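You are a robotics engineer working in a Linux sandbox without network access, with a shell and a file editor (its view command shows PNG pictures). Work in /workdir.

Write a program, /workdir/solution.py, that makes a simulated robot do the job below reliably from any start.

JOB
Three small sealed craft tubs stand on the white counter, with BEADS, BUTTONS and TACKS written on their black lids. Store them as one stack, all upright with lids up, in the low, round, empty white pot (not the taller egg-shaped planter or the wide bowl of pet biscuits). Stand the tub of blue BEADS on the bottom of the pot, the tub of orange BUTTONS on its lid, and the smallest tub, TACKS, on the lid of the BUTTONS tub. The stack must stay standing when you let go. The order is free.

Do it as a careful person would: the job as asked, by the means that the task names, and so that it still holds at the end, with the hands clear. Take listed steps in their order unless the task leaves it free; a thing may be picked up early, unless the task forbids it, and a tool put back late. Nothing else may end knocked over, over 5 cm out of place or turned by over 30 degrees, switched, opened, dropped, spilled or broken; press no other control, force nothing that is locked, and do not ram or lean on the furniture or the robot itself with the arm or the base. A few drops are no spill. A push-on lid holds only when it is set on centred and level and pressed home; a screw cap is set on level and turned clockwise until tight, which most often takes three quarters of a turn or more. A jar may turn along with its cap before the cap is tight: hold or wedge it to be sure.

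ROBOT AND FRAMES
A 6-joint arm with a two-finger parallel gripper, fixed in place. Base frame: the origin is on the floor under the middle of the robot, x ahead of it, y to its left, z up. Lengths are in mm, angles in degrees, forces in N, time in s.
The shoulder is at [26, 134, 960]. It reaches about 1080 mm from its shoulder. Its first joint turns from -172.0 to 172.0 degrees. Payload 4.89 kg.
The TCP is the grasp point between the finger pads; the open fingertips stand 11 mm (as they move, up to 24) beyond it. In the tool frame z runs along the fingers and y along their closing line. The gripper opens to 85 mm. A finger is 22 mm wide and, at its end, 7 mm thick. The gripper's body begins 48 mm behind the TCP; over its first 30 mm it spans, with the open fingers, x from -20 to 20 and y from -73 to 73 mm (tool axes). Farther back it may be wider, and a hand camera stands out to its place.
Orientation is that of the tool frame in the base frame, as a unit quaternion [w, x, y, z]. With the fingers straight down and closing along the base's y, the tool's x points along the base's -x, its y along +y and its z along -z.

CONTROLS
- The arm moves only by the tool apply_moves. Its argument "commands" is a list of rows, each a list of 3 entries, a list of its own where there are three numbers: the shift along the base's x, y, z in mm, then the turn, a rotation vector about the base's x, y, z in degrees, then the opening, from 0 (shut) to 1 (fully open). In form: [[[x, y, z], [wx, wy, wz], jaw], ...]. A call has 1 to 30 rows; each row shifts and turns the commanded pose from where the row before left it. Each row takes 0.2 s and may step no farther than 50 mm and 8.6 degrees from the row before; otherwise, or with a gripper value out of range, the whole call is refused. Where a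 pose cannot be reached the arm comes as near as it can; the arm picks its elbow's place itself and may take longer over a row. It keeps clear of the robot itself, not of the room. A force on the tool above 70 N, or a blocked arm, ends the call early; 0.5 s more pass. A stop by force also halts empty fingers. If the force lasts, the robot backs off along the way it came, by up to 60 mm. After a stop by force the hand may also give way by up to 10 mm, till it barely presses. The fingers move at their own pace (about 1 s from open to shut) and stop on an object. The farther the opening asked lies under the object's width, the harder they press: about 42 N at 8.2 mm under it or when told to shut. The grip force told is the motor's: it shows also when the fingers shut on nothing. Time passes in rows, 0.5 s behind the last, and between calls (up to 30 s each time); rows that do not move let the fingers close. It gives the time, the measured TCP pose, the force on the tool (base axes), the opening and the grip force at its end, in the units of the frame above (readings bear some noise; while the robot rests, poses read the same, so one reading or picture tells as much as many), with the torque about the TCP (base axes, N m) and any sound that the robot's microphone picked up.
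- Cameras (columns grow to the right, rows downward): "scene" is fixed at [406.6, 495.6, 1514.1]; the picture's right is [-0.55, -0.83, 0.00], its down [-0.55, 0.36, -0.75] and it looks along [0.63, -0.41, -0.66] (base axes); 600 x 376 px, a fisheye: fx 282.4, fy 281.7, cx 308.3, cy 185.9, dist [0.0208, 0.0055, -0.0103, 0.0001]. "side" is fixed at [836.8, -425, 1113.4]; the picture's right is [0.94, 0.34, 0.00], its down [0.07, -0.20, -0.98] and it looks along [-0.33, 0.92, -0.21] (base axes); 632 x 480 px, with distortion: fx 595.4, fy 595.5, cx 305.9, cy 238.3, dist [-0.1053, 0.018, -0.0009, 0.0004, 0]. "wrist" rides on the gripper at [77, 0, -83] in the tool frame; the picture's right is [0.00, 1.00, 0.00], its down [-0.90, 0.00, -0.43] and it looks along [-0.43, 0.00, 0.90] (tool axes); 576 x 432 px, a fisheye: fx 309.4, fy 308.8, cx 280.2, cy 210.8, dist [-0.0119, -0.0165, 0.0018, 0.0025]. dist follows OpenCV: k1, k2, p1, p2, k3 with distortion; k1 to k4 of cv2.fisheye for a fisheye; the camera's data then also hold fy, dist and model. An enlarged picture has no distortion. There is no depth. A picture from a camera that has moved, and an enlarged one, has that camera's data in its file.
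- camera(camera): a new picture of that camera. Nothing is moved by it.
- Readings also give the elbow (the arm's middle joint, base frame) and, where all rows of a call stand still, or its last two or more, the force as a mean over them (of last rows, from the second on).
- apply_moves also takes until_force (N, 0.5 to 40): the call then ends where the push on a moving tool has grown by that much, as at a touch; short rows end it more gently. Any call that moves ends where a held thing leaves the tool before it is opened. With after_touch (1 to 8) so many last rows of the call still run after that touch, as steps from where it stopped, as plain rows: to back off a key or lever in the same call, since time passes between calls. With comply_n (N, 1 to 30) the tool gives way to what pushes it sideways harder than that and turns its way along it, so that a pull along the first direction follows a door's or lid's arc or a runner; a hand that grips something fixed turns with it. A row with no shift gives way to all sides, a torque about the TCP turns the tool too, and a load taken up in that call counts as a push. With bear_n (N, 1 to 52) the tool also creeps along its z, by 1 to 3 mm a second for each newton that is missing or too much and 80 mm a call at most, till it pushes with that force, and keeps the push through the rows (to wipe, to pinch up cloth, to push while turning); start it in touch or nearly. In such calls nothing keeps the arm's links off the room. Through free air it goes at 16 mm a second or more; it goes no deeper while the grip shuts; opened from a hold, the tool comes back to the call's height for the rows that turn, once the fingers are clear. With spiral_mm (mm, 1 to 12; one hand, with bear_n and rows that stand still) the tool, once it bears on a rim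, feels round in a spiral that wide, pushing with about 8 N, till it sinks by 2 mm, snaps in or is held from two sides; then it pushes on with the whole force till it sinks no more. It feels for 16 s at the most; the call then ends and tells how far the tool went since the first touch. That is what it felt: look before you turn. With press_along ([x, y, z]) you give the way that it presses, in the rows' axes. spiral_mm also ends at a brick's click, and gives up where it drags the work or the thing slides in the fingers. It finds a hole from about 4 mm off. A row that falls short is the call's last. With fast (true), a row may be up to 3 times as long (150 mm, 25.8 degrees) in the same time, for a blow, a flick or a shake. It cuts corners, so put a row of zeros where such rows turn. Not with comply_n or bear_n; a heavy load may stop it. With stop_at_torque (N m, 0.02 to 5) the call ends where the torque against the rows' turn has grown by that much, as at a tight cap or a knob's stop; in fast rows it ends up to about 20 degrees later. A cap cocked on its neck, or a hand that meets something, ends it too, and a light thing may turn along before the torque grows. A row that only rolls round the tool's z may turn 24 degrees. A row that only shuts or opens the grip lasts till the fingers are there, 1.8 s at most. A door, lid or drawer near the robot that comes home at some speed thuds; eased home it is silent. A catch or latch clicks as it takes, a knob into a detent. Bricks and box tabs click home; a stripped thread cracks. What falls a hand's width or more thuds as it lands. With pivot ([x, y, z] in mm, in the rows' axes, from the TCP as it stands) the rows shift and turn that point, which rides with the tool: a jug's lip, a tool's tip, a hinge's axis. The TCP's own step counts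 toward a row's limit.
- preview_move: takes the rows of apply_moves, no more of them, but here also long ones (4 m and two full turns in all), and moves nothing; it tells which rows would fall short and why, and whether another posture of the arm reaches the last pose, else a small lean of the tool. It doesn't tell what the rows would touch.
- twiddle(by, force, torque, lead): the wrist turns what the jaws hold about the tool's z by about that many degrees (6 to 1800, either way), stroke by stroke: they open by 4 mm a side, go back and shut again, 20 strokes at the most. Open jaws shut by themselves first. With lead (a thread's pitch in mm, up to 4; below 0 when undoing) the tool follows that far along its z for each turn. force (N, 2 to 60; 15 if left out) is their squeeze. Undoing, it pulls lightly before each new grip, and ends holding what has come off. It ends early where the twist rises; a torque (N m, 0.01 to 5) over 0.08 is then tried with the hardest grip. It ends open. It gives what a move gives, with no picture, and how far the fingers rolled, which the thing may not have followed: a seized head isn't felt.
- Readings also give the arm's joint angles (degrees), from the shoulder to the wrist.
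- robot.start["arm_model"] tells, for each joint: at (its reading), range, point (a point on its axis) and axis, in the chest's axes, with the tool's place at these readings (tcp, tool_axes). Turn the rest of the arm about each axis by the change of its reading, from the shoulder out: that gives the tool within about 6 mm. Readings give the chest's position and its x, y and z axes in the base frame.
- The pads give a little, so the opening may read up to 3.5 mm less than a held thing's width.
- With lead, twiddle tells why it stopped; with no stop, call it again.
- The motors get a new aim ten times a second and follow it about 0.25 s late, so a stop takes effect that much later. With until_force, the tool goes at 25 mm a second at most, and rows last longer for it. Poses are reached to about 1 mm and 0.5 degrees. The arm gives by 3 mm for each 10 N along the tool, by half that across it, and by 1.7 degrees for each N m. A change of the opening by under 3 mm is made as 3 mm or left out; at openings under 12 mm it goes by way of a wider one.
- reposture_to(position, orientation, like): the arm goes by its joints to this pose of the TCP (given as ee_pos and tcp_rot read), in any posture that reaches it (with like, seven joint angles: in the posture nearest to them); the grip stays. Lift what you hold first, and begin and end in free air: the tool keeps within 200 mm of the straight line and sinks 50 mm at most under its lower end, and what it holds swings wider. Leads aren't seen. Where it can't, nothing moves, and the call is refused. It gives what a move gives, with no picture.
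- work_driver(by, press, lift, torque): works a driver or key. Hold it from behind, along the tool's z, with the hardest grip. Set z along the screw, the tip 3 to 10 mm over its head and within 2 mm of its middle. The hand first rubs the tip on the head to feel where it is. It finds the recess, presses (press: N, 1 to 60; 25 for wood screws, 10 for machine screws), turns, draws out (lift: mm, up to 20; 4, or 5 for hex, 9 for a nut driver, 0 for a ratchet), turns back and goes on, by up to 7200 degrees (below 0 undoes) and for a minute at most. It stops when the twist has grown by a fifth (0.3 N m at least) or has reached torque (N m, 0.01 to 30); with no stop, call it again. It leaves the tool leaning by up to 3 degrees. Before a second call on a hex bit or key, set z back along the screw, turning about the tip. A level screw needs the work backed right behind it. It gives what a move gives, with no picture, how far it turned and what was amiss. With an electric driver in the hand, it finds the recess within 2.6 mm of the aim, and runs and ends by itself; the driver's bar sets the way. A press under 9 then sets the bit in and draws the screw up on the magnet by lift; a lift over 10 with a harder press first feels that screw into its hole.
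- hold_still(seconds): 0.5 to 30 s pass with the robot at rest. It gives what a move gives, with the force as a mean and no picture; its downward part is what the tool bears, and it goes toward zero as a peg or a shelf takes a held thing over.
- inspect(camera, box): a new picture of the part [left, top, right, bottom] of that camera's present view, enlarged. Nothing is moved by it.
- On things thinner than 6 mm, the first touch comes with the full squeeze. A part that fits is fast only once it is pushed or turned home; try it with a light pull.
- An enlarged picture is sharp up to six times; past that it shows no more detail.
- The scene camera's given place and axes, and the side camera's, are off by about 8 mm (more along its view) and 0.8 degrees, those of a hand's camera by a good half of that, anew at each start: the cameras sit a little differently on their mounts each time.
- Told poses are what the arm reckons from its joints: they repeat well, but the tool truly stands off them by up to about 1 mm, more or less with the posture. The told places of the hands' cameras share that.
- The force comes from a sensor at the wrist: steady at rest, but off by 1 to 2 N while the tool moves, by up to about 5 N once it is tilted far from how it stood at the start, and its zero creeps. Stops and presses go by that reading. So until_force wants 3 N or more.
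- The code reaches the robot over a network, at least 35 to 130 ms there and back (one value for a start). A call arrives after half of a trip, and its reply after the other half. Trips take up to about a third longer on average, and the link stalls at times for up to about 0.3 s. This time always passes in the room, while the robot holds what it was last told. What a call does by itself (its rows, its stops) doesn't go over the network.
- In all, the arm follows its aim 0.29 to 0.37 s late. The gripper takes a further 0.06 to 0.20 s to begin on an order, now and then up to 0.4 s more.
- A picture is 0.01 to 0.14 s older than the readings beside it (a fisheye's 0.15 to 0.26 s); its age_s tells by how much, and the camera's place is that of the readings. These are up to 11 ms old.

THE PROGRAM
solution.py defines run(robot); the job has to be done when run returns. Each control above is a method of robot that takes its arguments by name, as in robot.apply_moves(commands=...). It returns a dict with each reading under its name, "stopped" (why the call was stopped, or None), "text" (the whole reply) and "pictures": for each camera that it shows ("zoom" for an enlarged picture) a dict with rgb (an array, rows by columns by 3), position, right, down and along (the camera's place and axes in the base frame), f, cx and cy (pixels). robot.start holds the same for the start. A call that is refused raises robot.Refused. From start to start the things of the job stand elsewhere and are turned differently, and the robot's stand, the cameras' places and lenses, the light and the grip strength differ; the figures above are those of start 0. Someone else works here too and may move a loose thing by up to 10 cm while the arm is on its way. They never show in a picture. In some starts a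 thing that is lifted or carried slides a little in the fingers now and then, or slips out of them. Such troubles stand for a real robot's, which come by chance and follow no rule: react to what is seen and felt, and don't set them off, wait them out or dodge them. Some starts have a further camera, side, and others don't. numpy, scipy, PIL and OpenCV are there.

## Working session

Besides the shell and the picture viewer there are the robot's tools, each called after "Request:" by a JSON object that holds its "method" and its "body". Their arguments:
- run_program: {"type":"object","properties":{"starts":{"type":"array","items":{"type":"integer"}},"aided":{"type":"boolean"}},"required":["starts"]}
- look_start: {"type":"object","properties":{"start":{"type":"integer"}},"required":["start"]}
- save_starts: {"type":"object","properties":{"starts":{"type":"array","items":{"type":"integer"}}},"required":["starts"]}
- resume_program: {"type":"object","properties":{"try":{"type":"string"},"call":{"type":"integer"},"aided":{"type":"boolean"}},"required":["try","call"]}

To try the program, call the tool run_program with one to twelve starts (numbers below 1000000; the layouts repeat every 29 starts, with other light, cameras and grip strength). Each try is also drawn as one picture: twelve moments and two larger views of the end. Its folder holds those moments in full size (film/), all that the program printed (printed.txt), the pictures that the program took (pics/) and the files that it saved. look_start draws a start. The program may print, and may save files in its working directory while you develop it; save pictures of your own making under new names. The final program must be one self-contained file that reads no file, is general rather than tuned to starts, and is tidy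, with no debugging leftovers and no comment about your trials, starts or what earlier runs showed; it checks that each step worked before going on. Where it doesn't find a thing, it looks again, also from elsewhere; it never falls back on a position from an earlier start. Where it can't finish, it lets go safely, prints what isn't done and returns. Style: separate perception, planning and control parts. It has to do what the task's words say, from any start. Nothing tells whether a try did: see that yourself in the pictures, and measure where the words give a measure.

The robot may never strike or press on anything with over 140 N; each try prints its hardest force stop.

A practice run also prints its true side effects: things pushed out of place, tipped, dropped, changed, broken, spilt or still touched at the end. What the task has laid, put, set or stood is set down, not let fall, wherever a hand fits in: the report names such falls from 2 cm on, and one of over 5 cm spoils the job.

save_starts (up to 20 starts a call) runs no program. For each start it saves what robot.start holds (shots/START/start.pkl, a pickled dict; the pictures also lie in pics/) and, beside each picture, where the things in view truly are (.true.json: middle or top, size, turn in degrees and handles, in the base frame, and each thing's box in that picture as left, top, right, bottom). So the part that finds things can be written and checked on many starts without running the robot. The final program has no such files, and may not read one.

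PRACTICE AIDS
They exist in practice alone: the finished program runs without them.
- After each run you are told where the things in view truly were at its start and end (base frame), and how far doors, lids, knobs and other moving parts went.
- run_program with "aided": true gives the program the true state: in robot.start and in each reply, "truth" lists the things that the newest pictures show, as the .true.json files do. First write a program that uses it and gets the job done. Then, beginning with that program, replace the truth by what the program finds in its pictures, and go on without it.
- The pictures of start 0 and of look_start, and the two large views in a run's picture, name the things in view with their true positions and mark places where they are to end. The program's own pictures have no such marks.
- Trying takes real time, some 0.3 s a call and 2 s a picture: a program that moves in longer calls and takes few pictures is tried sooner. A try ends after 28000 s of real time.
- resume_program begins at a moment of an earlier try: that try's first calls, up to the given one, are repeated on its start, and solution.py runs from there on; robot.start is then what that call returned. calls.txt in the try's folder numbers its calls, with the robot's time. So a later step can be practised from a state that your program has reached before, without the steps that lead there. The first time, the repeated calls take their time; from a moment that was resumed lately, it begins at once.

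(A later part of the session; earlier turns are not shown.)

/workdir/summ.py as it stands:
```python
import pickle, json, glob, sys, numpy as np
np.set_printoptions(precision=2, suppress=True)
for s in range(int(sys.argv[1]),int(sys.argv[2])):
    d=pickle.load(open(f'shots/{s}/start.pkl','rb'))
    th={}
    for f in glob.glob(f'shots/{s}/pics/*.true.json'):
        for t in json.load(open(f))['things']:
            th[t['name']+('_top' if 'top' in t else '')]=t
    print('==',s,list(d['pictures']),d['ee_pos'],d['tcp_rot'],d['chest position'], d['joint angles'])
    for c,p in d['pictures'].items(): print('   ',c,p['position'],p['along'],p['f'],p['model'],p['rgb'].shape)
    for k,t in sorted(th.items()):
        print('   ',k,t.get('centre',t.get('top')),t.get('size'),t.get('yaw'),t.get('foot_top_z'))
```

```bash
cd /workdir; python3 summ.py 14 40 | grep -v -E "wrist|side|scene \[|glazed pot_top|key fob|yellow|biscuit"; python3 summ.py 14 40 | grep -c side
cat > mont.py <<'E'
import pickle, sys, numpy as np, cv2
cam=sys.argv[1]; a,b=int(sys.argv[2]),int(sys.argv[3])
ims=[]
for s in range(a,b):
    d=pickle.load(open(f'shots/{s}/start.pkl','rb'))
    im=d['pictures'][cam]['rgb'][:,:,::-1].copy()
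    cv2.putText(im,str(s),(10,30),0,1,(0,0,255),2)
    ims.append(im)
while len(ims)%3: ims.append(np.zeros_like(ims[0]))
cv2.imwrite(f'pics/m_{cam}_{a}.png',np.vstack([np.hstack(ims[i:i+3]) for i in range(0,len(ims),3)]))
E
python3 mont.py wrist 0 12; python3 mont.py scene 0 12; python3 mont.py side 0 9
```

```text
    bag of glass beads [919.0, 49.0, 820.0] [120.0, 78.0, 100.0] -25.0 [770.0, 870.0]
    bead pot [906.0, 504.0, 800.0] [58.0, 55.0, 60.0] -148.0 [770.0, 830.0]
    button pot [730.0, 226.0, 795.0] [58.0, 55.0, 50.0] 76.0 [770.0, 820.0]
    tack pot [957.0, 410.0, 790.0] [46.0, 44.0, 40.0] 27.0 [770.0, 810.0]
    bead pot [855.0, 445.0, 800.0] [58.0, 55.0, 60.0] 86.0 [770.0, 830.0]
    button pot [786.0, 291.0, 795.0] [58.0, 55.0, 50.0] -153.0 [770.0, 820.0]
    tack pot [824.0, 365.0, 790.0] [46.0, 44.0, 40.0] -49.0 [770.0, 810.0]
    bead pot [848.0, 238.0, 800.0] [58.0, 55.0, 60.0] -28.0 [770.0, 830.0]
    button pot [738.0, 332.0, 795.0] [58.0, 55.0, 50.0] -141.0 [770.0, 820.0]
    glazed pot [520.0, 438.0, 816.0] [172.0, 164.0, 92.0] -146.0 [770.0, 862.0]
    tack pot [878.0, 431.0, 790.0] [46.0, 44.0, 40.0] 4.0 [770.0, 810.0]
    bead pot [942.0, 416.0, 800.0] [58.0, 55.0, 60.0] 171.0 [770.0, 830.0]
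    button pot [919.0, 235.0, 795.0] [58.0, 55.0, 50.0] -179.0 [770.0, 820.0]
    glazed pot [548.0, 435.0, 816.0] [172.0, 164.0, 92.0] -45.0 [770.0, 862.0]
    speckled bowl [382.0, 651.0, 809.0] [236.0, 224.0, 77.0] -45.0 [770.0, 847.0]
    tack pot [756.0, 346.0, 790.0] [46.0, 44.0, 40.0] 29.0 [770.0, 810.0]
    bag of glass beads [368.0, -177.0, 820.0] [120.0, 78.0, 100.0] -115.0 [770.0, 870.0]
    bead pot [811.0, -295.0, 800.0] [58.0, 55.0, 60.0] -74.0 [770.0, 830.0]
    button pot [588.0, 74.0, 795.0] [58.0, 55.0, 50.0] 135.0 [770.0, 820.0]
    paper towel roll [580.0, -382.0, 918.0] [124.0, 124.0, 280.0] -135.0 [778.0, 1058.0]
    paper towel stand [580.0, -382.0, 950.0] [156.0, 156.0, 360.0] -95.0 [770.0, 1130.0]
    tack pot [786.0, -133.0, 790.0] [46.0, 44.0, 40.0] -113.0 [770.0, 810.0]
    torch [322.0, -357.0, 792.0] [167.0, 44.0, 44.0] -73.0 [770.0, 814.0]
    bead pot [788.0, 413.0, 800.0] [58.0, 55.0, 60.0] -170.0 [770.0, 830.0]
    button pot [688.0, 350.0, 795.0] [58.0, 55.0, 50.0] 34.0 [770.0, 820.0]
    glazed pot [442.0, 470.0, 816.0] [172.0, 164.0, 92.0] -45.0 [770.0, 862.0]
    speckled bowl [276.0, 686.0, 809.0] [236.0, 224.0, 77.0] -45.0 [770.0, 847.0]
    tack pot [904.0, 414.0, 790.0] [46.0, 44.0, 40.0] -155.0 [770.0, 810.0]
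    bead pot [738.0, 279.0, 800.0] [58.0, 55.0, 60.0] 82.0 [770.0, 830.0]
    button pot [599.0, 243.0, 795.0] [58.0, 55.0, 50.0] 144.0 [770.0, 820.0]
    glazed pot [477.0, 435.0, 816.0] [172.0, 164.0, 92.0] -45.0 [770.0, 862.0]
    speckled bowl [311.0, 651.0, 809.0] [236.0, 224.0, 77.0] -45.0 [770.0, 847.0]
    tack pot [620.0, 347.0, 790.0] [46.0, 44.0, 40.0] -115.0 [770.0, 810.0]
    tall tumbler [318.0, 820.0, 875.0] [74.0, 74.0, 210.0] -45.0 [770.0, 980.0]
    bead pot [926.0, 366.0, 800.0] [58.0, 55.0, 60.0] 102.0 [770.0, 830.0]
    button pot [799.0, 222.0, 795.0] [58.0, 55.0, 50.0] -26.0 [770.0, 820.0]
    glazed pot [513.0, 470.0, 816.0] [172.0, 164.0, 92.0] -45.0 [770.0, 862.0]
    tack pot [985.0, 144.0, 790.0] [46.0, 44.0, 40.0] 6.0 [770.0, 810.0]
    bag of glass beads [438.0, -106.0, 820.0] [120.0, 78.0, 100.0] -115.0 [770.0, 870.0]
    bead pot [856.0, -235.0, 800.0] [58.0, 55.0, 60.0] 94.0 [770.0, 830.0]
    button pot [605.0, -116.0, 795.0] [58.0, 55.0, 50.0] -18.0 [770.0, 820.0]
    pack of folded trash bags [492.0, -633.0, 828.0] [200.0, 270.0, 108.0] -139.0 [774.0, 882.0]
    paper towel roll [651.0, -311.0, 918.0] [124.0, 124.0, 280.0] -135.0 [778.0, 1058.0]
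    paper towel stand [651.0, -311.0, 950.0] [156.0, 156.0, 360.0] -95.0 [770.0, 1130.0]
    plant stake [262.0, -361.0, 772.0] [200.0, 4.0, 4.0] -132.0 [770.0, 774.0]
    power bank [361.0, -452.0, 778.0] [68.0, 140.0, 16.0] -133.0 [770.0, 786.0]
    tack pot [739.0, 74.0, 790.0] [46.0, 44.0, 40.0] -45.0 [770.0, 810.0]
    torch [392.0, -286.0, 792.0] [167.0, 44.0, 44.0] -73.0 [770.0, 814.0]
    trash bag box [492.0, -633.0, 842.0] [215.0, 285.0, 145.0] -139.0 [770.0, 915.0]
    bag of glass beads [848.0, 50.0, 820.0] [120.0, 78.0, 100.0] -25.0 [770.0, 870.0]
    bead pot [740.0, 254.0, 800.0] [58.0, 55.0, 60.0] -116.0 [770.0, 830.0]
    button pot [834.0, 418.0, 795.0] [58.0, 55.0, 50.0] 170.0 [770.0, 820.0]
    tack pot [853.0, 319.0, 790.0] [46.0, 44.0, 40.0] -160.0 [770.0, 810.0]
    bead pot [885.0, 436.0, 800.0] [58.0, 55.0, 60.0] 153.0 [770.0, 830.0]
    button pot [745.0, 336.0, 795.0] [58.0, 55.0, 50.0] 171.0 [770.0, 820.0]
    glass bottle [-184.0, 509.0, 863.0] [72.0, 69.0, 205.0] -45.0 [760.0, 965.0]
    speckled bowl [382.0, 651.0, 809.0] [236.0, 224.0, 77.0] -45.0 [770.0, 847.0]
    tack pot [865.0, 202.0, 790.0] [46.0, 44.0, 40.0] -16.0 [770.0, 810.0]
    bag of glass beads [848.0, 49.0, 820.0] [120.0, 78.0, 100.0] -25.0 [770.0, 870.0]
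    bead pot [829.0, 305.0, 800.0] [58.0, 55.0, 60.0] 47.0 [770.0, 830.0]
    button pot [692.0, 246.0, 795.0] [58.0, 55.0, 50.0] -96.0 [770.0, 820.0]
    tack pot [753.0, 425.0, 790.0] [46.0, 44.0, 40.0] -40.0 [770.0, 810.0]
    bead pot [847.0, 520.0, 800.0] [58.0, 55.0, 60.0] 52.0 [770.0, 830.0]
    button pot [704.0, 307.0, 795.0] [58.0, 55.0, 50.0] 104.0 [770.0, 820.0]
    glazed pot [477.0, 435.0, 816.0] [172.0, 164.0, 92.0] -45.0 [770.0, 862.0]
    speckled bowl [311.0, 651.0, 809.0] [236.0, 224.0, 77.0] -45.0 [770.0, 847.0]
    tack pot [831.0, 296.0, 790.0] [46.0, 44.0, 40.0] 71.0 [770.0, 810.0]
    bead pot [879.0, 479.0, 800.0] [58.0, 55.0, 60.0] 131.0 [770.0, 830.0]
    button pot [657.0, 274.0, 795.0] [58.0, 55.0, 50.0] 3.0 [770.0, 820.0]
    glazed pot [511.0, 451.0, 816.0] [172.0, 164.0, 92.0] 49.0 [770.0, 862.0]
    speckled bowl [346.0, 686.0, 809.0] [236.0, 224.0, 77.0] -45.0 [770.0, 847.0]
    tack pot [797.0, 295.0, 790.0] [46.0, 44.0, 40.0] 107.0 [770.0, 810.0]
    bead pot [914.0, 519.0, 800.0] [58.0, 55.0, 60.0] 159.0 [770.0, 830.0]
    button pot [877.0, 216.0, 795.0] [58.0, 55.0, 50.0] 24.0 [770.0, 820.0]
    speckled bowl [382.0, 651.0, 809.0] [236.0, 224.0, 77.0] -45.0 [770.0, 847.0]
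    tack pot [865.0, 388.0, 790.0] [46.0, 44.0, 40.0] -53.0 [770.0, 810.0]
    tall tumbler [389.0, 820.0, 875.0] [74.0, 74.0, 210.0] -45.0 [770.0, 980.0]
    bag of glass beads [813.0, 85.0, 820.0] [120.0, 78.0, 100.0] -25.0 [770.0, 870.0]
    bead pot [801.0, 503.0, 800.0] [58.0, 55.0, 60.0] -114.0 [770.0, 830.0]
    button pot [626.0, 360.0, 795.0] [58.0, 55.0, 50.0] 142.0 [770.0, 820.0]
    tack pot [747.0, 232.0, 790.0] [46.0, 44.0, 40.0] 172.0 [770.0, 810.0]
    bead pot [844.0, 231.0, 800.0] [58.0, 55.0, 60.0] -67.0 [770.0, 830.0]
    button pot [788.0, 367.0, 795.0] [58.0, 55.0, 50.0] -48.0 [770.0, 820.0]
    tack pot [899.0, 442.0, 790.0] [46.0, 44.0, 40.0] 172.0 [770.0, 810.0]
    bead pot [767.0, 329.0, 800.0] [58.0, 55.0, 60.0] -160.0 [770.0, 830.0]
    button pot [677.0, 215.0, 795.0] [58.0, 55.0, 50.0] 14.0 [770.0, 820.0]
    glazed pot [519.0, 361.0, 816.0] [172.0, 164.0, 92.0] -59.0 [770.0, 862.0]
    round planter [689.0, 478.0, 845.0] [164.0, 156.0, 150.0] -45.0 [770.0, 920.0]
    tack pot [993.0, 105.0, 790.0] [46.0, 44.0, 40.0] -27.0 [770.0, 810.0]
    bead pot [827.0, 344.0, 800.0] [58.0, 55.0, 60.0] 18.0 [770.0, 830.0]
    button pot [786.0, 246.0, 795.0] [58.0, 55.0, 50.0] 92.0 [770.0, 820.0]
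    glazed pot [546.0, 409.0, 816.0] [172.0, 164.0, 92.0] 155.0 [770.0, 862.0]
    round planter [689.0, 548.0, 845.0] [164.0, 156.0, 150.0] -45.0 [770.0, 920.0]
    speckled bowl [346.0, 686.0, 809.0] [236.0, 224.0, 77.0] -45.0 [770.0, 847.0]
    tack pot [808.0, 440.0, 790.0] [46.0, 44.0, 40.0] 114.0 [770.0, 810.0]
    bead pot [654.0, 395.0, 800.0] [58.0, 55.0, 60.0] 23.0 [770.0, 830.0]
    button pot [692.0, 220.0, 795.0] [58.0, 55.0, 50.0] -50.0 [770.0, 820.0]
    glazed pot [513.0, 470.0, 816.0] [172.0, 164.0, 92.0] -45.0 [770.0, 862.0]
    tack pot [943.0, 445.0, 790.0] [46.0, 44.0, 40.0] 110.0 [770.0, 810.0]
    bag of glass beads [884.0, 14.0, 820.0] [120.0, 78.0, 100.0] -25.0 [770.0, 870.0]
    bead pot [970.0, 125.0, 800.0] [58.0, 55.0, 60.0] -48.0 [770.0, 830.0]
    button pot [697.0, 171.0, 795.0] [58.0, 55.0, 50.0] -118.0 [770.0, 820.0]
    tack pot [643.0, 258.0, 790.0] [46.0, 44.0, 40.0] -92.0 [770.0, 810.0]
    bead pot [753.0, 422.0, 800.0] [58.0, 55.0, 60.0] 7.0 [770.0, 830.0]
    button pot [592.0, 235.0, 795.0] [58.0, 55.0, 50.0] 142.0 [770.0, 820.0]
    cookie [607.0, 760.0, 839.0] [49.0, 49.0, 22.0] 55.0 [828.0, 850.0]
    cookie box lid [611.0, 787.0, 877.0] None None None
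    glazed pot [494.0, 387.0, 816.0] [172.0, 164.0, 92.0] 33.0 [770.0, 862.0]
    round planter [654.0, 513.0, 845.0] [164.0, 156.0, 150.0] -45.0 [770.0, 920.0]
    speckled bowl [311.0, 651.0, 809.0] [236.0, 224.0, 77.0] -45.0 [770.0, 847.0]
    tack pot [868.0, 319.0, 790.0] [46.0, 44.0, 40.0] 151.0 [770.0, 810.0]
    tall tumbler [318.0, 820.0, 875.0] [74.0, 74.0, 210.0] -45.0 [770.0, 980.0]
    bead pot [733.0, 449.0, 800.0] [58.0, 55.0, 60.0] 12.0 [770.0, 830.0]
    button pot [658.0, 256.0, 795.0] [58.0, 55.0, 50.0] 71.0 [770.0, 820.0]
    tack pot [860.0, 382.0, 790.0] [46.0, 44.0, 40.0] -16.0 [770.0, 810.0]
    bead pot [510.0, -415.0, 800.0] [58.0, 55.0, 60.0] -128.0 [770.0, 830.0]
    button pot [540.0, -268.0, 795.0] [58.0, 55.0, 50.0] -126.0 [770.0, 820.0]
    glazed pot [682.0, -159.0, 816.0] [172.0, 164.0, 92.0] -135.0 [770.0, 862.0]
    tack pot [698.0, -566.0, 790.0] [46.0, 44.0, 40.0] -36.0 [770.0, 810.0]
    bead pot [933.0, 339.0, 800.0] [58.0, 55.0, 60.0] -92.0 [770.0, 830.0]
    button pot [703.0, 198.0, 795.0] [58.0, 55.0, 50.0] 14.0 [770.0, 820.0]
    speckled bowl [346.0, 615.0, 809.0] [236.0, 224.0, 77.0] -45.0 [770.0, 847.0]
    tack pot [769.0, 311.0, 790.0] [46.0, 44.0, 40.0] -105.0 [770.0, 810.0]
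    bead pot [949.0, 444.0, 800.0] [58.0, 55.0, 60.0] -126.0 [770.0, 830.0]
    button pot [686.0, 363.0, 795.0] [58.0, 55.0, 50.0] -92.0 [770.0, 820.0]
    tack pot [1032.0, 98.0, 790.0] [46.0, 44.0, 40.0] -100.0 [770.0, 810.0]
52
```

View /workdir/pics/m_wrist_0.png

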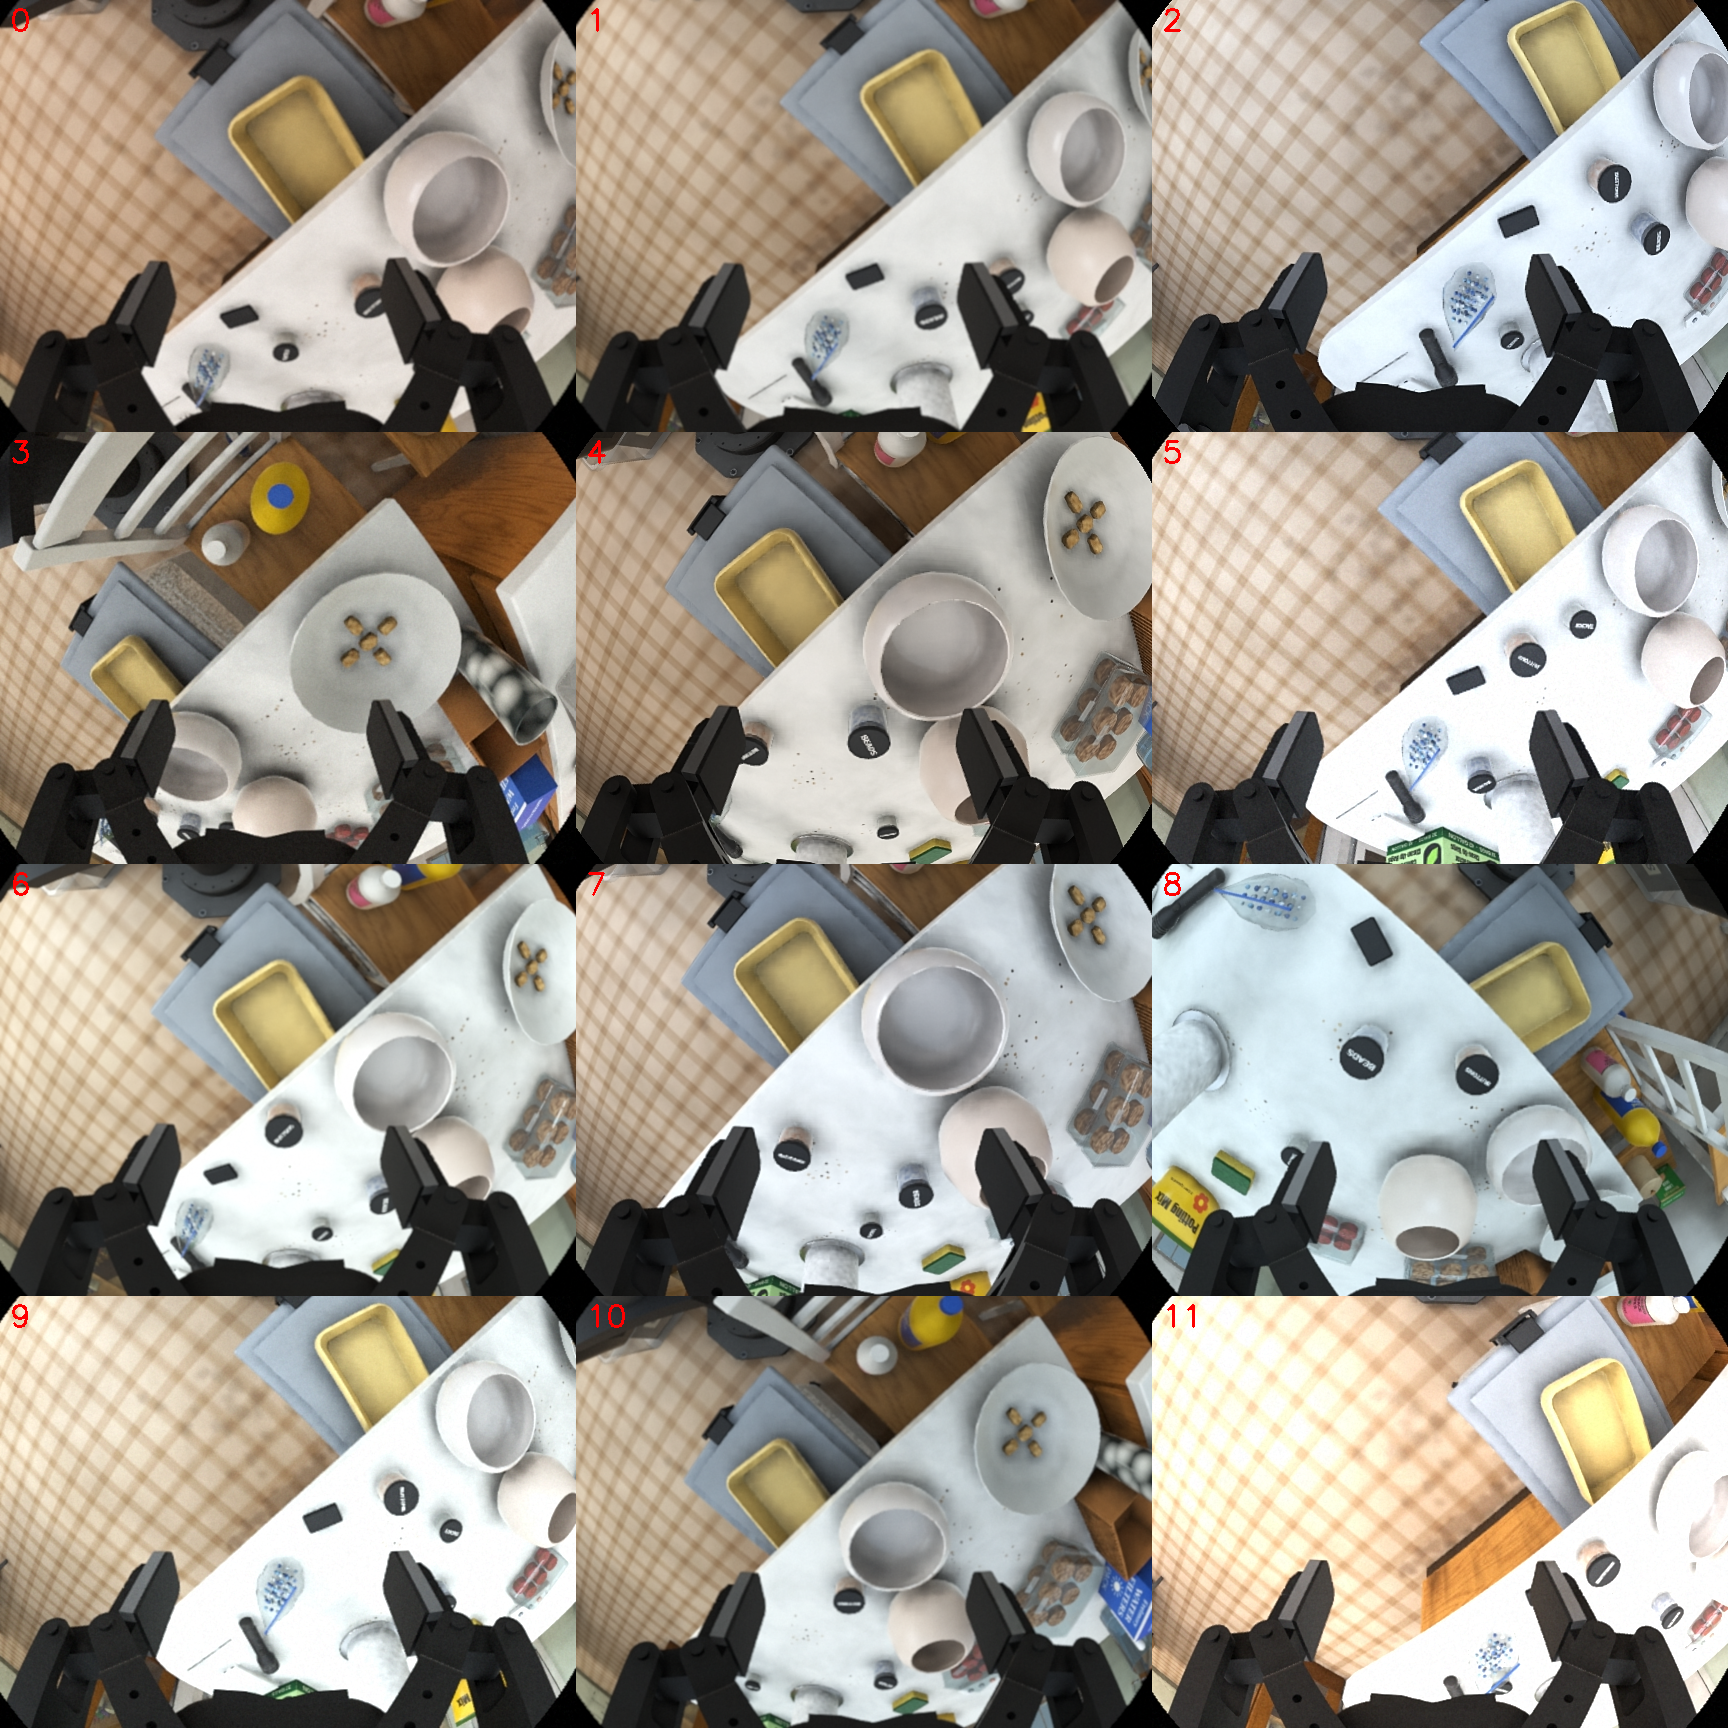

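View /workdir/pics/m_side_0.png

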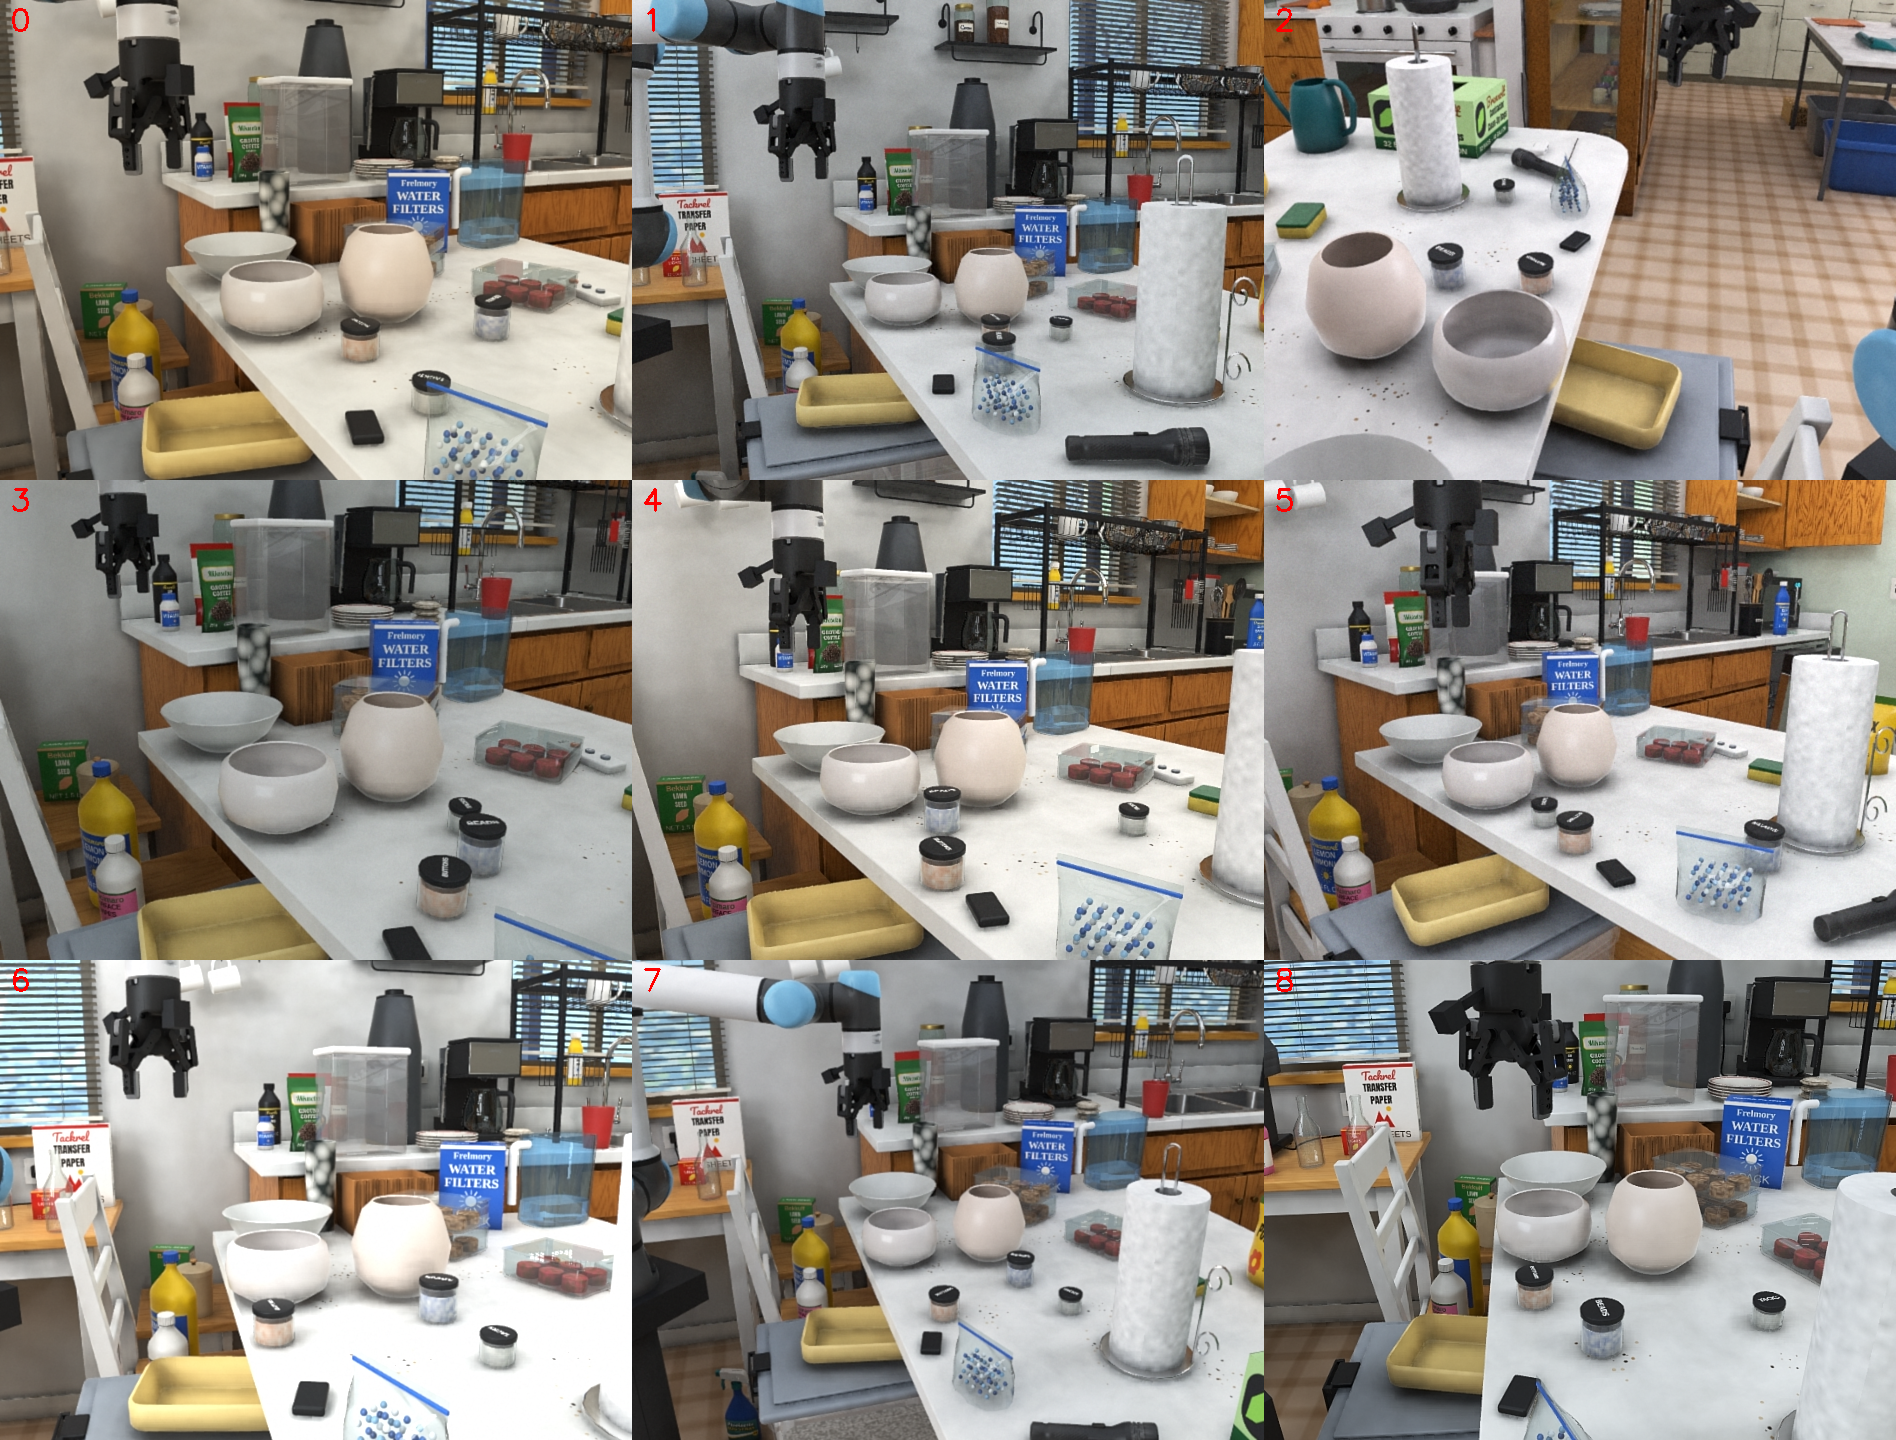

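View /workdir/pics/m_scene_0.png

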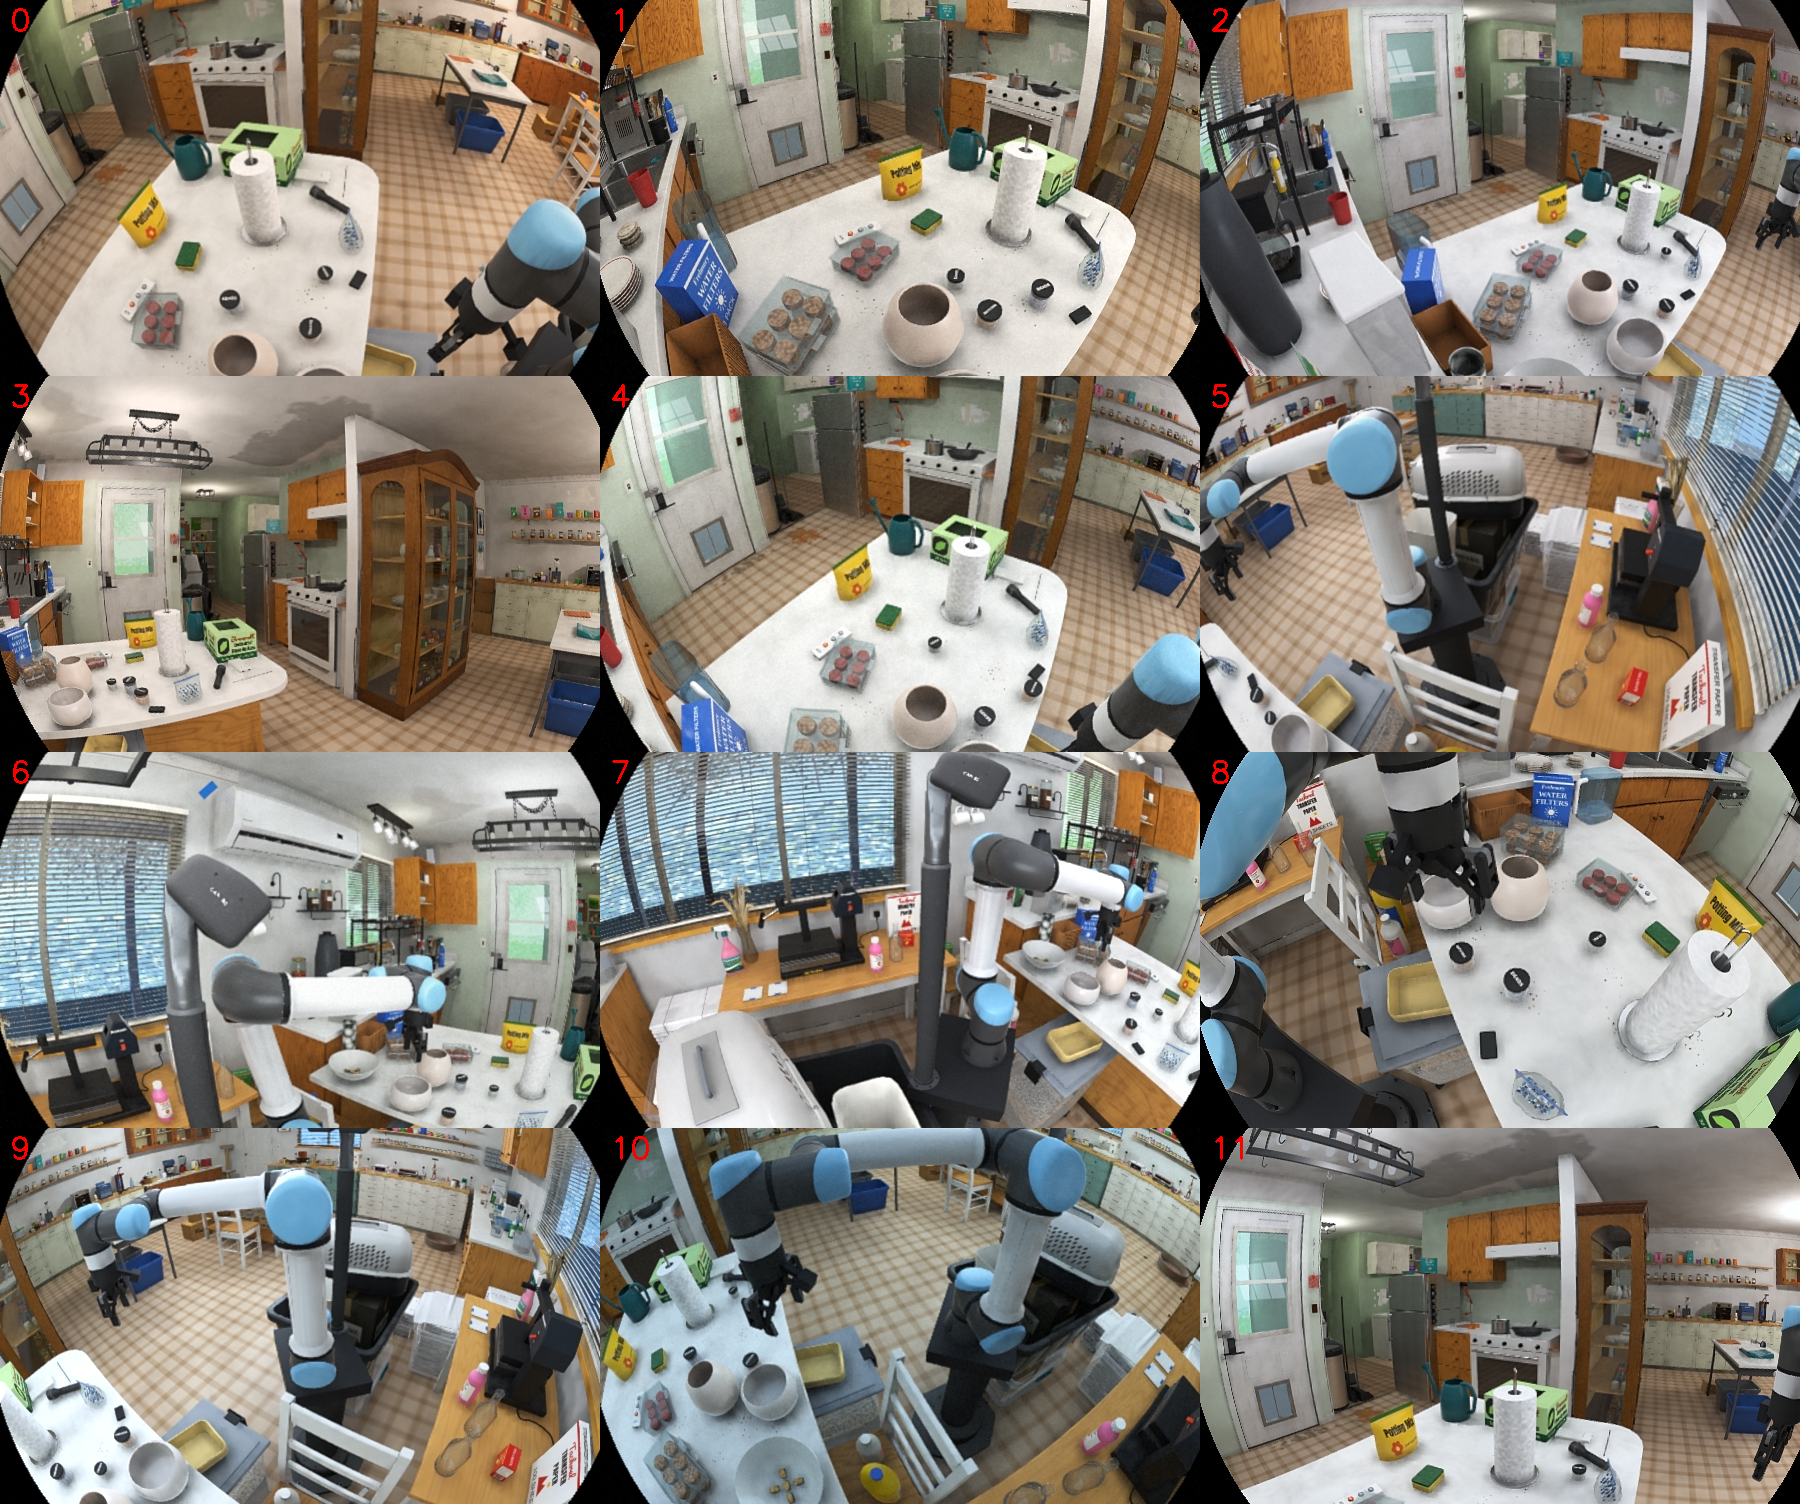

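```bash
cd /workdir; cat > lay.py <<'E'
import pickle, json, glob, os, numpy as np
np.set_printoptions(precision=0, suppress=True)
L={}
for s in range(60):
    for f in glob.glob(f'shots/{s}/pics/*.true.json'):
        for t in json.load(open(f))['things']:
            c=t.get('centre',t.get('top'))
            L.setdefault(s%29,{})[t['name']]=(np.array(c[:2]),t.get('yaw'))
# anchors in layout 8 frame rotated to the yaw=-45 family
ref={'key fob':((757,85),-65),'bag of glass beads':((884,14),-25),'round planter':((689,478),-45),'speckled bowl':((346,615),-45),'paper towel roll':((1089,226),-45)}
import matplotlib
E
sed -i '$d' lay.py; cat >> lay.py <<'E'
for s in sorted(L):
    d=L[s]; T=None
    for k,(p,y) in ref.items():
        if k in d:
            a=np.radians(d[k][1]-y); R=np.array([[np.cos(a),-np.sin(a)],[np.sin(a),np.cos(a)]]); T=(R,d[k][0]-R@np.array(p)); break
    out=f'{s:2d} '
    for n in ['bead pot','button pot','tack pot','glazed pot']:
        if n not in d: out+=' ?'; continue
        p=d[n][0]; r=np.hypot(p[0]-60,p[1]); az=np.degrees(np.arctan2(p[1],p[0]-60))
        out+=f'| {n[:4]} r{r:4.0f} az{az:4.0f}'
        if T:
            ds={k:np.linalg.norm(T[0]@np.array(ref[k][0])+T[1]-p) for k in ['bag of glass beads','round planter','paper towel roll']}
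            out+=' '+' '.join(f'{k.split()[1][:2]}{v:3.0f}' for k,v in ds.items() if v<200)
        for m in ['bead pot','button pot','tack pot','glazed pot']:
            if m!=n and m in d and np.linalg.norm(d[m][0]-p)<(160 if m=='glazed pot' else 110) and n!='glazed pot': out+=f' {m[:2]}{np.linalg.norm(d[m][0]-p):3.0f}'
    print(out, '' if T else 'noT')
E
python3 lay.py; python3 - <<'E'
import cv2
im=cv2.imread('/workdir/shots/8/pics/000_side.png')[0:170,130:330]
im2=cv2.imread('/workdir/shots/5/pics/000_side.png')[0:170,80:280]
im3=cv2.imread('/workdir/shots/0/pics/000_side.png')[10:180,50:250]
import numpy as np
o=cv2.resize(np.hstack([im,im2,im3]),None,fx=3,fy=3,interpolation=cv2.INTER_CUBIC)
o=(255*(o/255.)**0.55).astype('uint8')
cv2.imwrite('/workdir/pics/grip.png',o)
E
```

```text
 0 | bead r 896 az  34 pl189| butt r 671 az  32 pl189| tack r 725 az  19 of161| glaz r 589 az  48 pl198 
 1 | bead r 817 az  16 of196| butt r 815 az  27 pl160| tack r 948 az  28 pl189| glaz r 654 az  42 pl193 
 2 | bead r 780 az  25 pl168| butt r 653 az  19 | tack r 939 az   6 of142 to154| glaz r 584 az  38  
 3 | bead r 841 az  24  bu106 ta 98| butt r 767 az  19 of189 be106| tack r 868 az  30 pl161 be 98| glaz r 635 az  40 pl199 
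 4 | bead r 713 az  34 pl158 gl160| butt r 669 az  19 | tack r 989 az  27 | glaz r 653 az  46 pl193 
 5 | bead r 919 az   8 of140 to156| butt r 660 az  15  ta102| tack r 638 az  24  bu102 gl155| glaz r 592 az  38 pl198 
 6 | bead r 811 az  31 pl134| butt r 582 az  24 | tack r 869 az  22 to195| glaz r 581 az  42  
 7 | bead r 809 az  34 pl152| butt r 650 az  23 | tack r 887 az  26 to179| glaz r 587 az  49  
 8 | bead r 612 az -43 | butt r 550 az -29 | tack r 853 az -42 | glaz r 642 az -14 pl193 
 9 | bead r 937 az  21 to193| butt r 673 az  17 | tack r 774 az  24 pl185| glaz r 602 az  33 pl194 
10 | bead r 994 az  27 | butt r 724 az  30 pl156 gl156| tack r 977 az   6 of122 to189| glaz r 654 az  42 pl194 
11 | bead r 903 az  27 pl168| butt r 692 az  16 | tack r 976 az   5 of118| glaz r 663 az  33 pl188 
12 | bead r 843 az  22  ta110| butt r 675 az  23 | tack r 770 az  16  be110| glaz r 643 az  38 pl198 
13 | bead r 767 az  28 bu 92| butt r 686 az  25 be 92| tack r 897 az  31| glaz r 652 az  46 noT
14 | bead r 985 az  31 pl182 ta107| butt r 707 az  19 | tack r 986 az  25  be107| glaz r 654 az  42 pl193 
15 | bead r 911 az  29 pl148 ta 86| butt r 782 az  22  ta 83| tack r 847 az  26 pl179 be 86 bu 83 ? 
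16 | bead r 823 az  17 of157| butt r 755 az  26 | tack r 925 az  28 | glaz r 635 az  44  
17 | bead r 975 az  25 | butt r 891 az  15 of185| tack r 777 az  26 pl171| glaz r 654 az  42 pl194 
18 | bead r 807 az -21 | butt r 533 az   8 | tack r 738 az -10 pl159 ? 
19 | bead r 837 az  30 | butt r 719 az  29 | tack r 940 az  26 to164| glaz r 606 az  51 pl194 
20 | bead r 733 az  22 | butt r 591 az  24  ta106| tack r 659 az  32 pl170 bu106| glaz r 603 az  46 pl194 
21 | bead r 940 az  23 to177| butt r 772 az  17 of161| tack r 936 az   9 of117 to185| glaz r 653 az  46 pl193 
22 | bead r 830 az -16 | butt r 557 az -12 of167| tack r 683 az   6 pl164 ? 
23 | bead r 726 az  20 | butt r 880 az  28  ta101| tack r 855 az  22  bu101| glaz r 603 az  46 pl193 
24 | bead r 933 az  28 pl178| butt r 763 az  26 pl179| tack r 830 az  14 of162| glaz r 655 az  37 pl186 
25 | bead r 827 az  22 | butt r 678 az  21 | tack r 813 az  32 pl133 ? 
26 | bead r 943 az  33 pl193| butt r 713 az  25 | tack r 826 az  21 | glaz r 603 az  46 pl194 
27 | bead r 949 az  30 | butt r 657 az  25 | tack r 794 az  22 | glaz r 638 az  45  
28 | bead r 999 az  31 pl189| butt r 845 az  15 of171| tack r 894 az  26 pl188| glaz r 638 az  37  
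```

View /workdir/pics/grip.png

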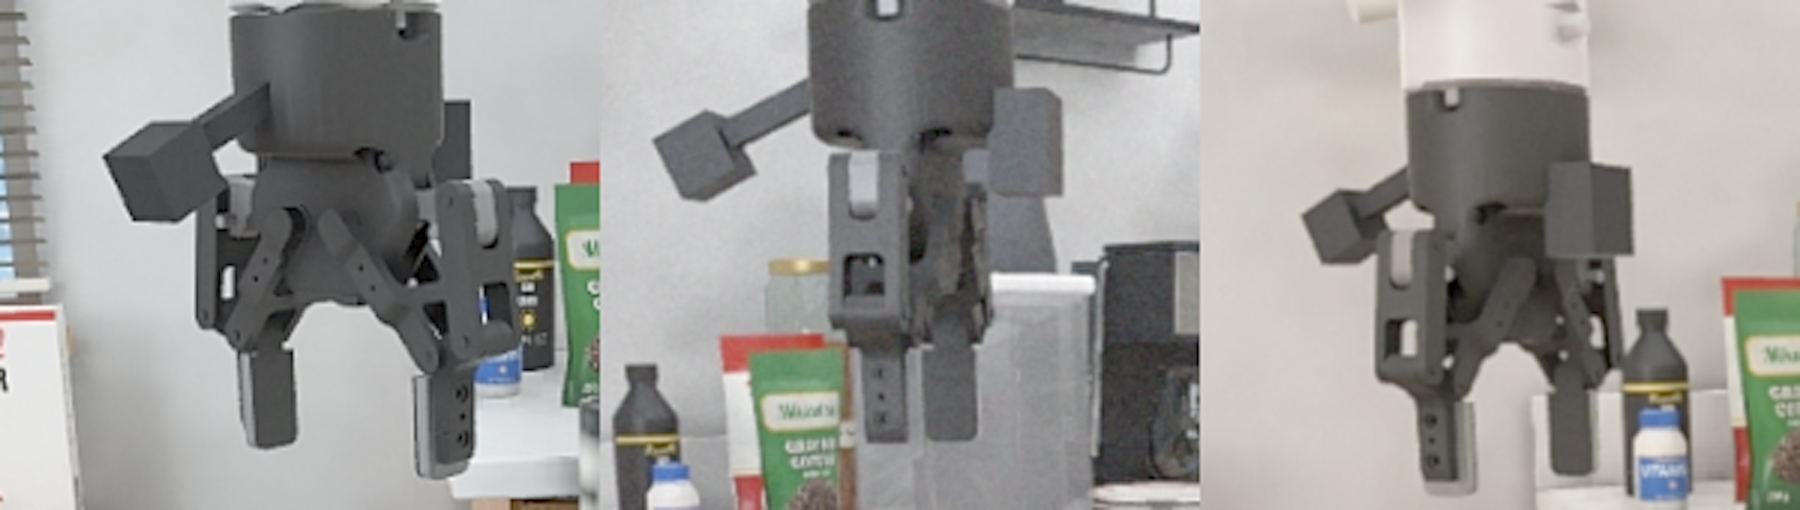

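```bash
cd /workdir
cat > base.py <<'E'
import numpy as np, cv2, pickle
from scipy.spatial.transform import Rotation as Rot
R0=np.diag([-1.,1,-1])
def orient(h,t): return Rot.from_euler('yz',[-t,h],degrees=True).as_matrix()@R0
def qmat(q): return Rot.from_quat([q[1],q[2],q[3],q[0]]).as_matrix()
class Arm:
    def __init__(s,robot): s.r=robot; s.st=robot.start; s.jaw=1.0; s.log=[]
    @property
    def p(s): return np.array(s.st['ee_pos'])
    @property
    def R(s): return qmat(s.st['tcp_rot'])
    def rows(s,p,R,step=45):
        d=np.array(p)-s.p; w=np.degrees(Rot.from_matrix(R@s.R.T).as_rotvec())
        n=max(1,int(np.ceil(max(np.linalg.norm(d)/step,np.linalg.norm(w)/8))))
        return [[(d/n).tolist(),(w/n).tolist(),s.jaw]]*n
    def go(s,p,R,step=45,**k):
        rows=s.rows(p,R,step)
        for i in range(0,len(rows),30):
            s.st=s.r.apply_moves(commands=rows[i:i+30],**k)
            if s.st['stopped']: print('STOP',s.st['stopped']); break
        print('go err',np.round(s.p-p,1),round(np.degrees(Rot.from_matrix(R@s.R.T).magnitude()),2),list(s.st.get('pictures',{})),s.st['clock'],s.st['ft_force'],s.st['width'],s.st['joint angles'])
    def grip(s,j):
        s.jaw=j; s.st=s.r.apply_moves(commands=[[[0,0,0],[0,0,0],j]]); print('grip',s.st['width'],s.st['gripper_force'],s.st['ft_force'])
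    def look(s,tag=''):
        r=s.r.camera(camera='wrist'); s.log.append(dict(tag=tag,pic=r['pictures']['wrist'],p=s.p,R=s.R,width=s.st['width'],truth=r.get('truth'))); return r
E
cat base.py > solution.py; cat >> solution.py <<'E'
def run(robot):
    a=Arm(robot)
    a.go([*a.p[:2],1200],a.R)
    print(a.st['text']); print(a.st.keys())
    az0=np.degrees(np.arctan2(a.p[1],a.p[0]-60))
    for az in [0,15,30,45]:
        u=np.array([np.cos(np.radians(az)),np.sin(np.radians(az)),0])
        a.go(np.array([60,0,1200])+u*600,orient(az,15))
        r=a.look('survey')
    print(r['text']); print(r.keys()); print(r.get('truth'))
    print(robot.preview_move(commands=[[[400,0,-400],[0,0,0],1]]))
    for az in [40,25,10]:
        u=np.array([np.cos(np.radians(az)),np.sin(np.radians(az)),0])
        a.go(np.array([60,0,1200])+u*760,orient(az,0))
        r=a.look('survey2')
    z=robot.inspect(camera='wrist',box=[188,100,388,250]); print(z['text']); print({k:v for k,v in z['pictures']['zoom'].items() if k!='rgb'},z['pictures']['zoom']['rgb'].shape)
    pickle.dump(a.log,open('log.pkl','wb'))
E
```

```text
(no output)
```

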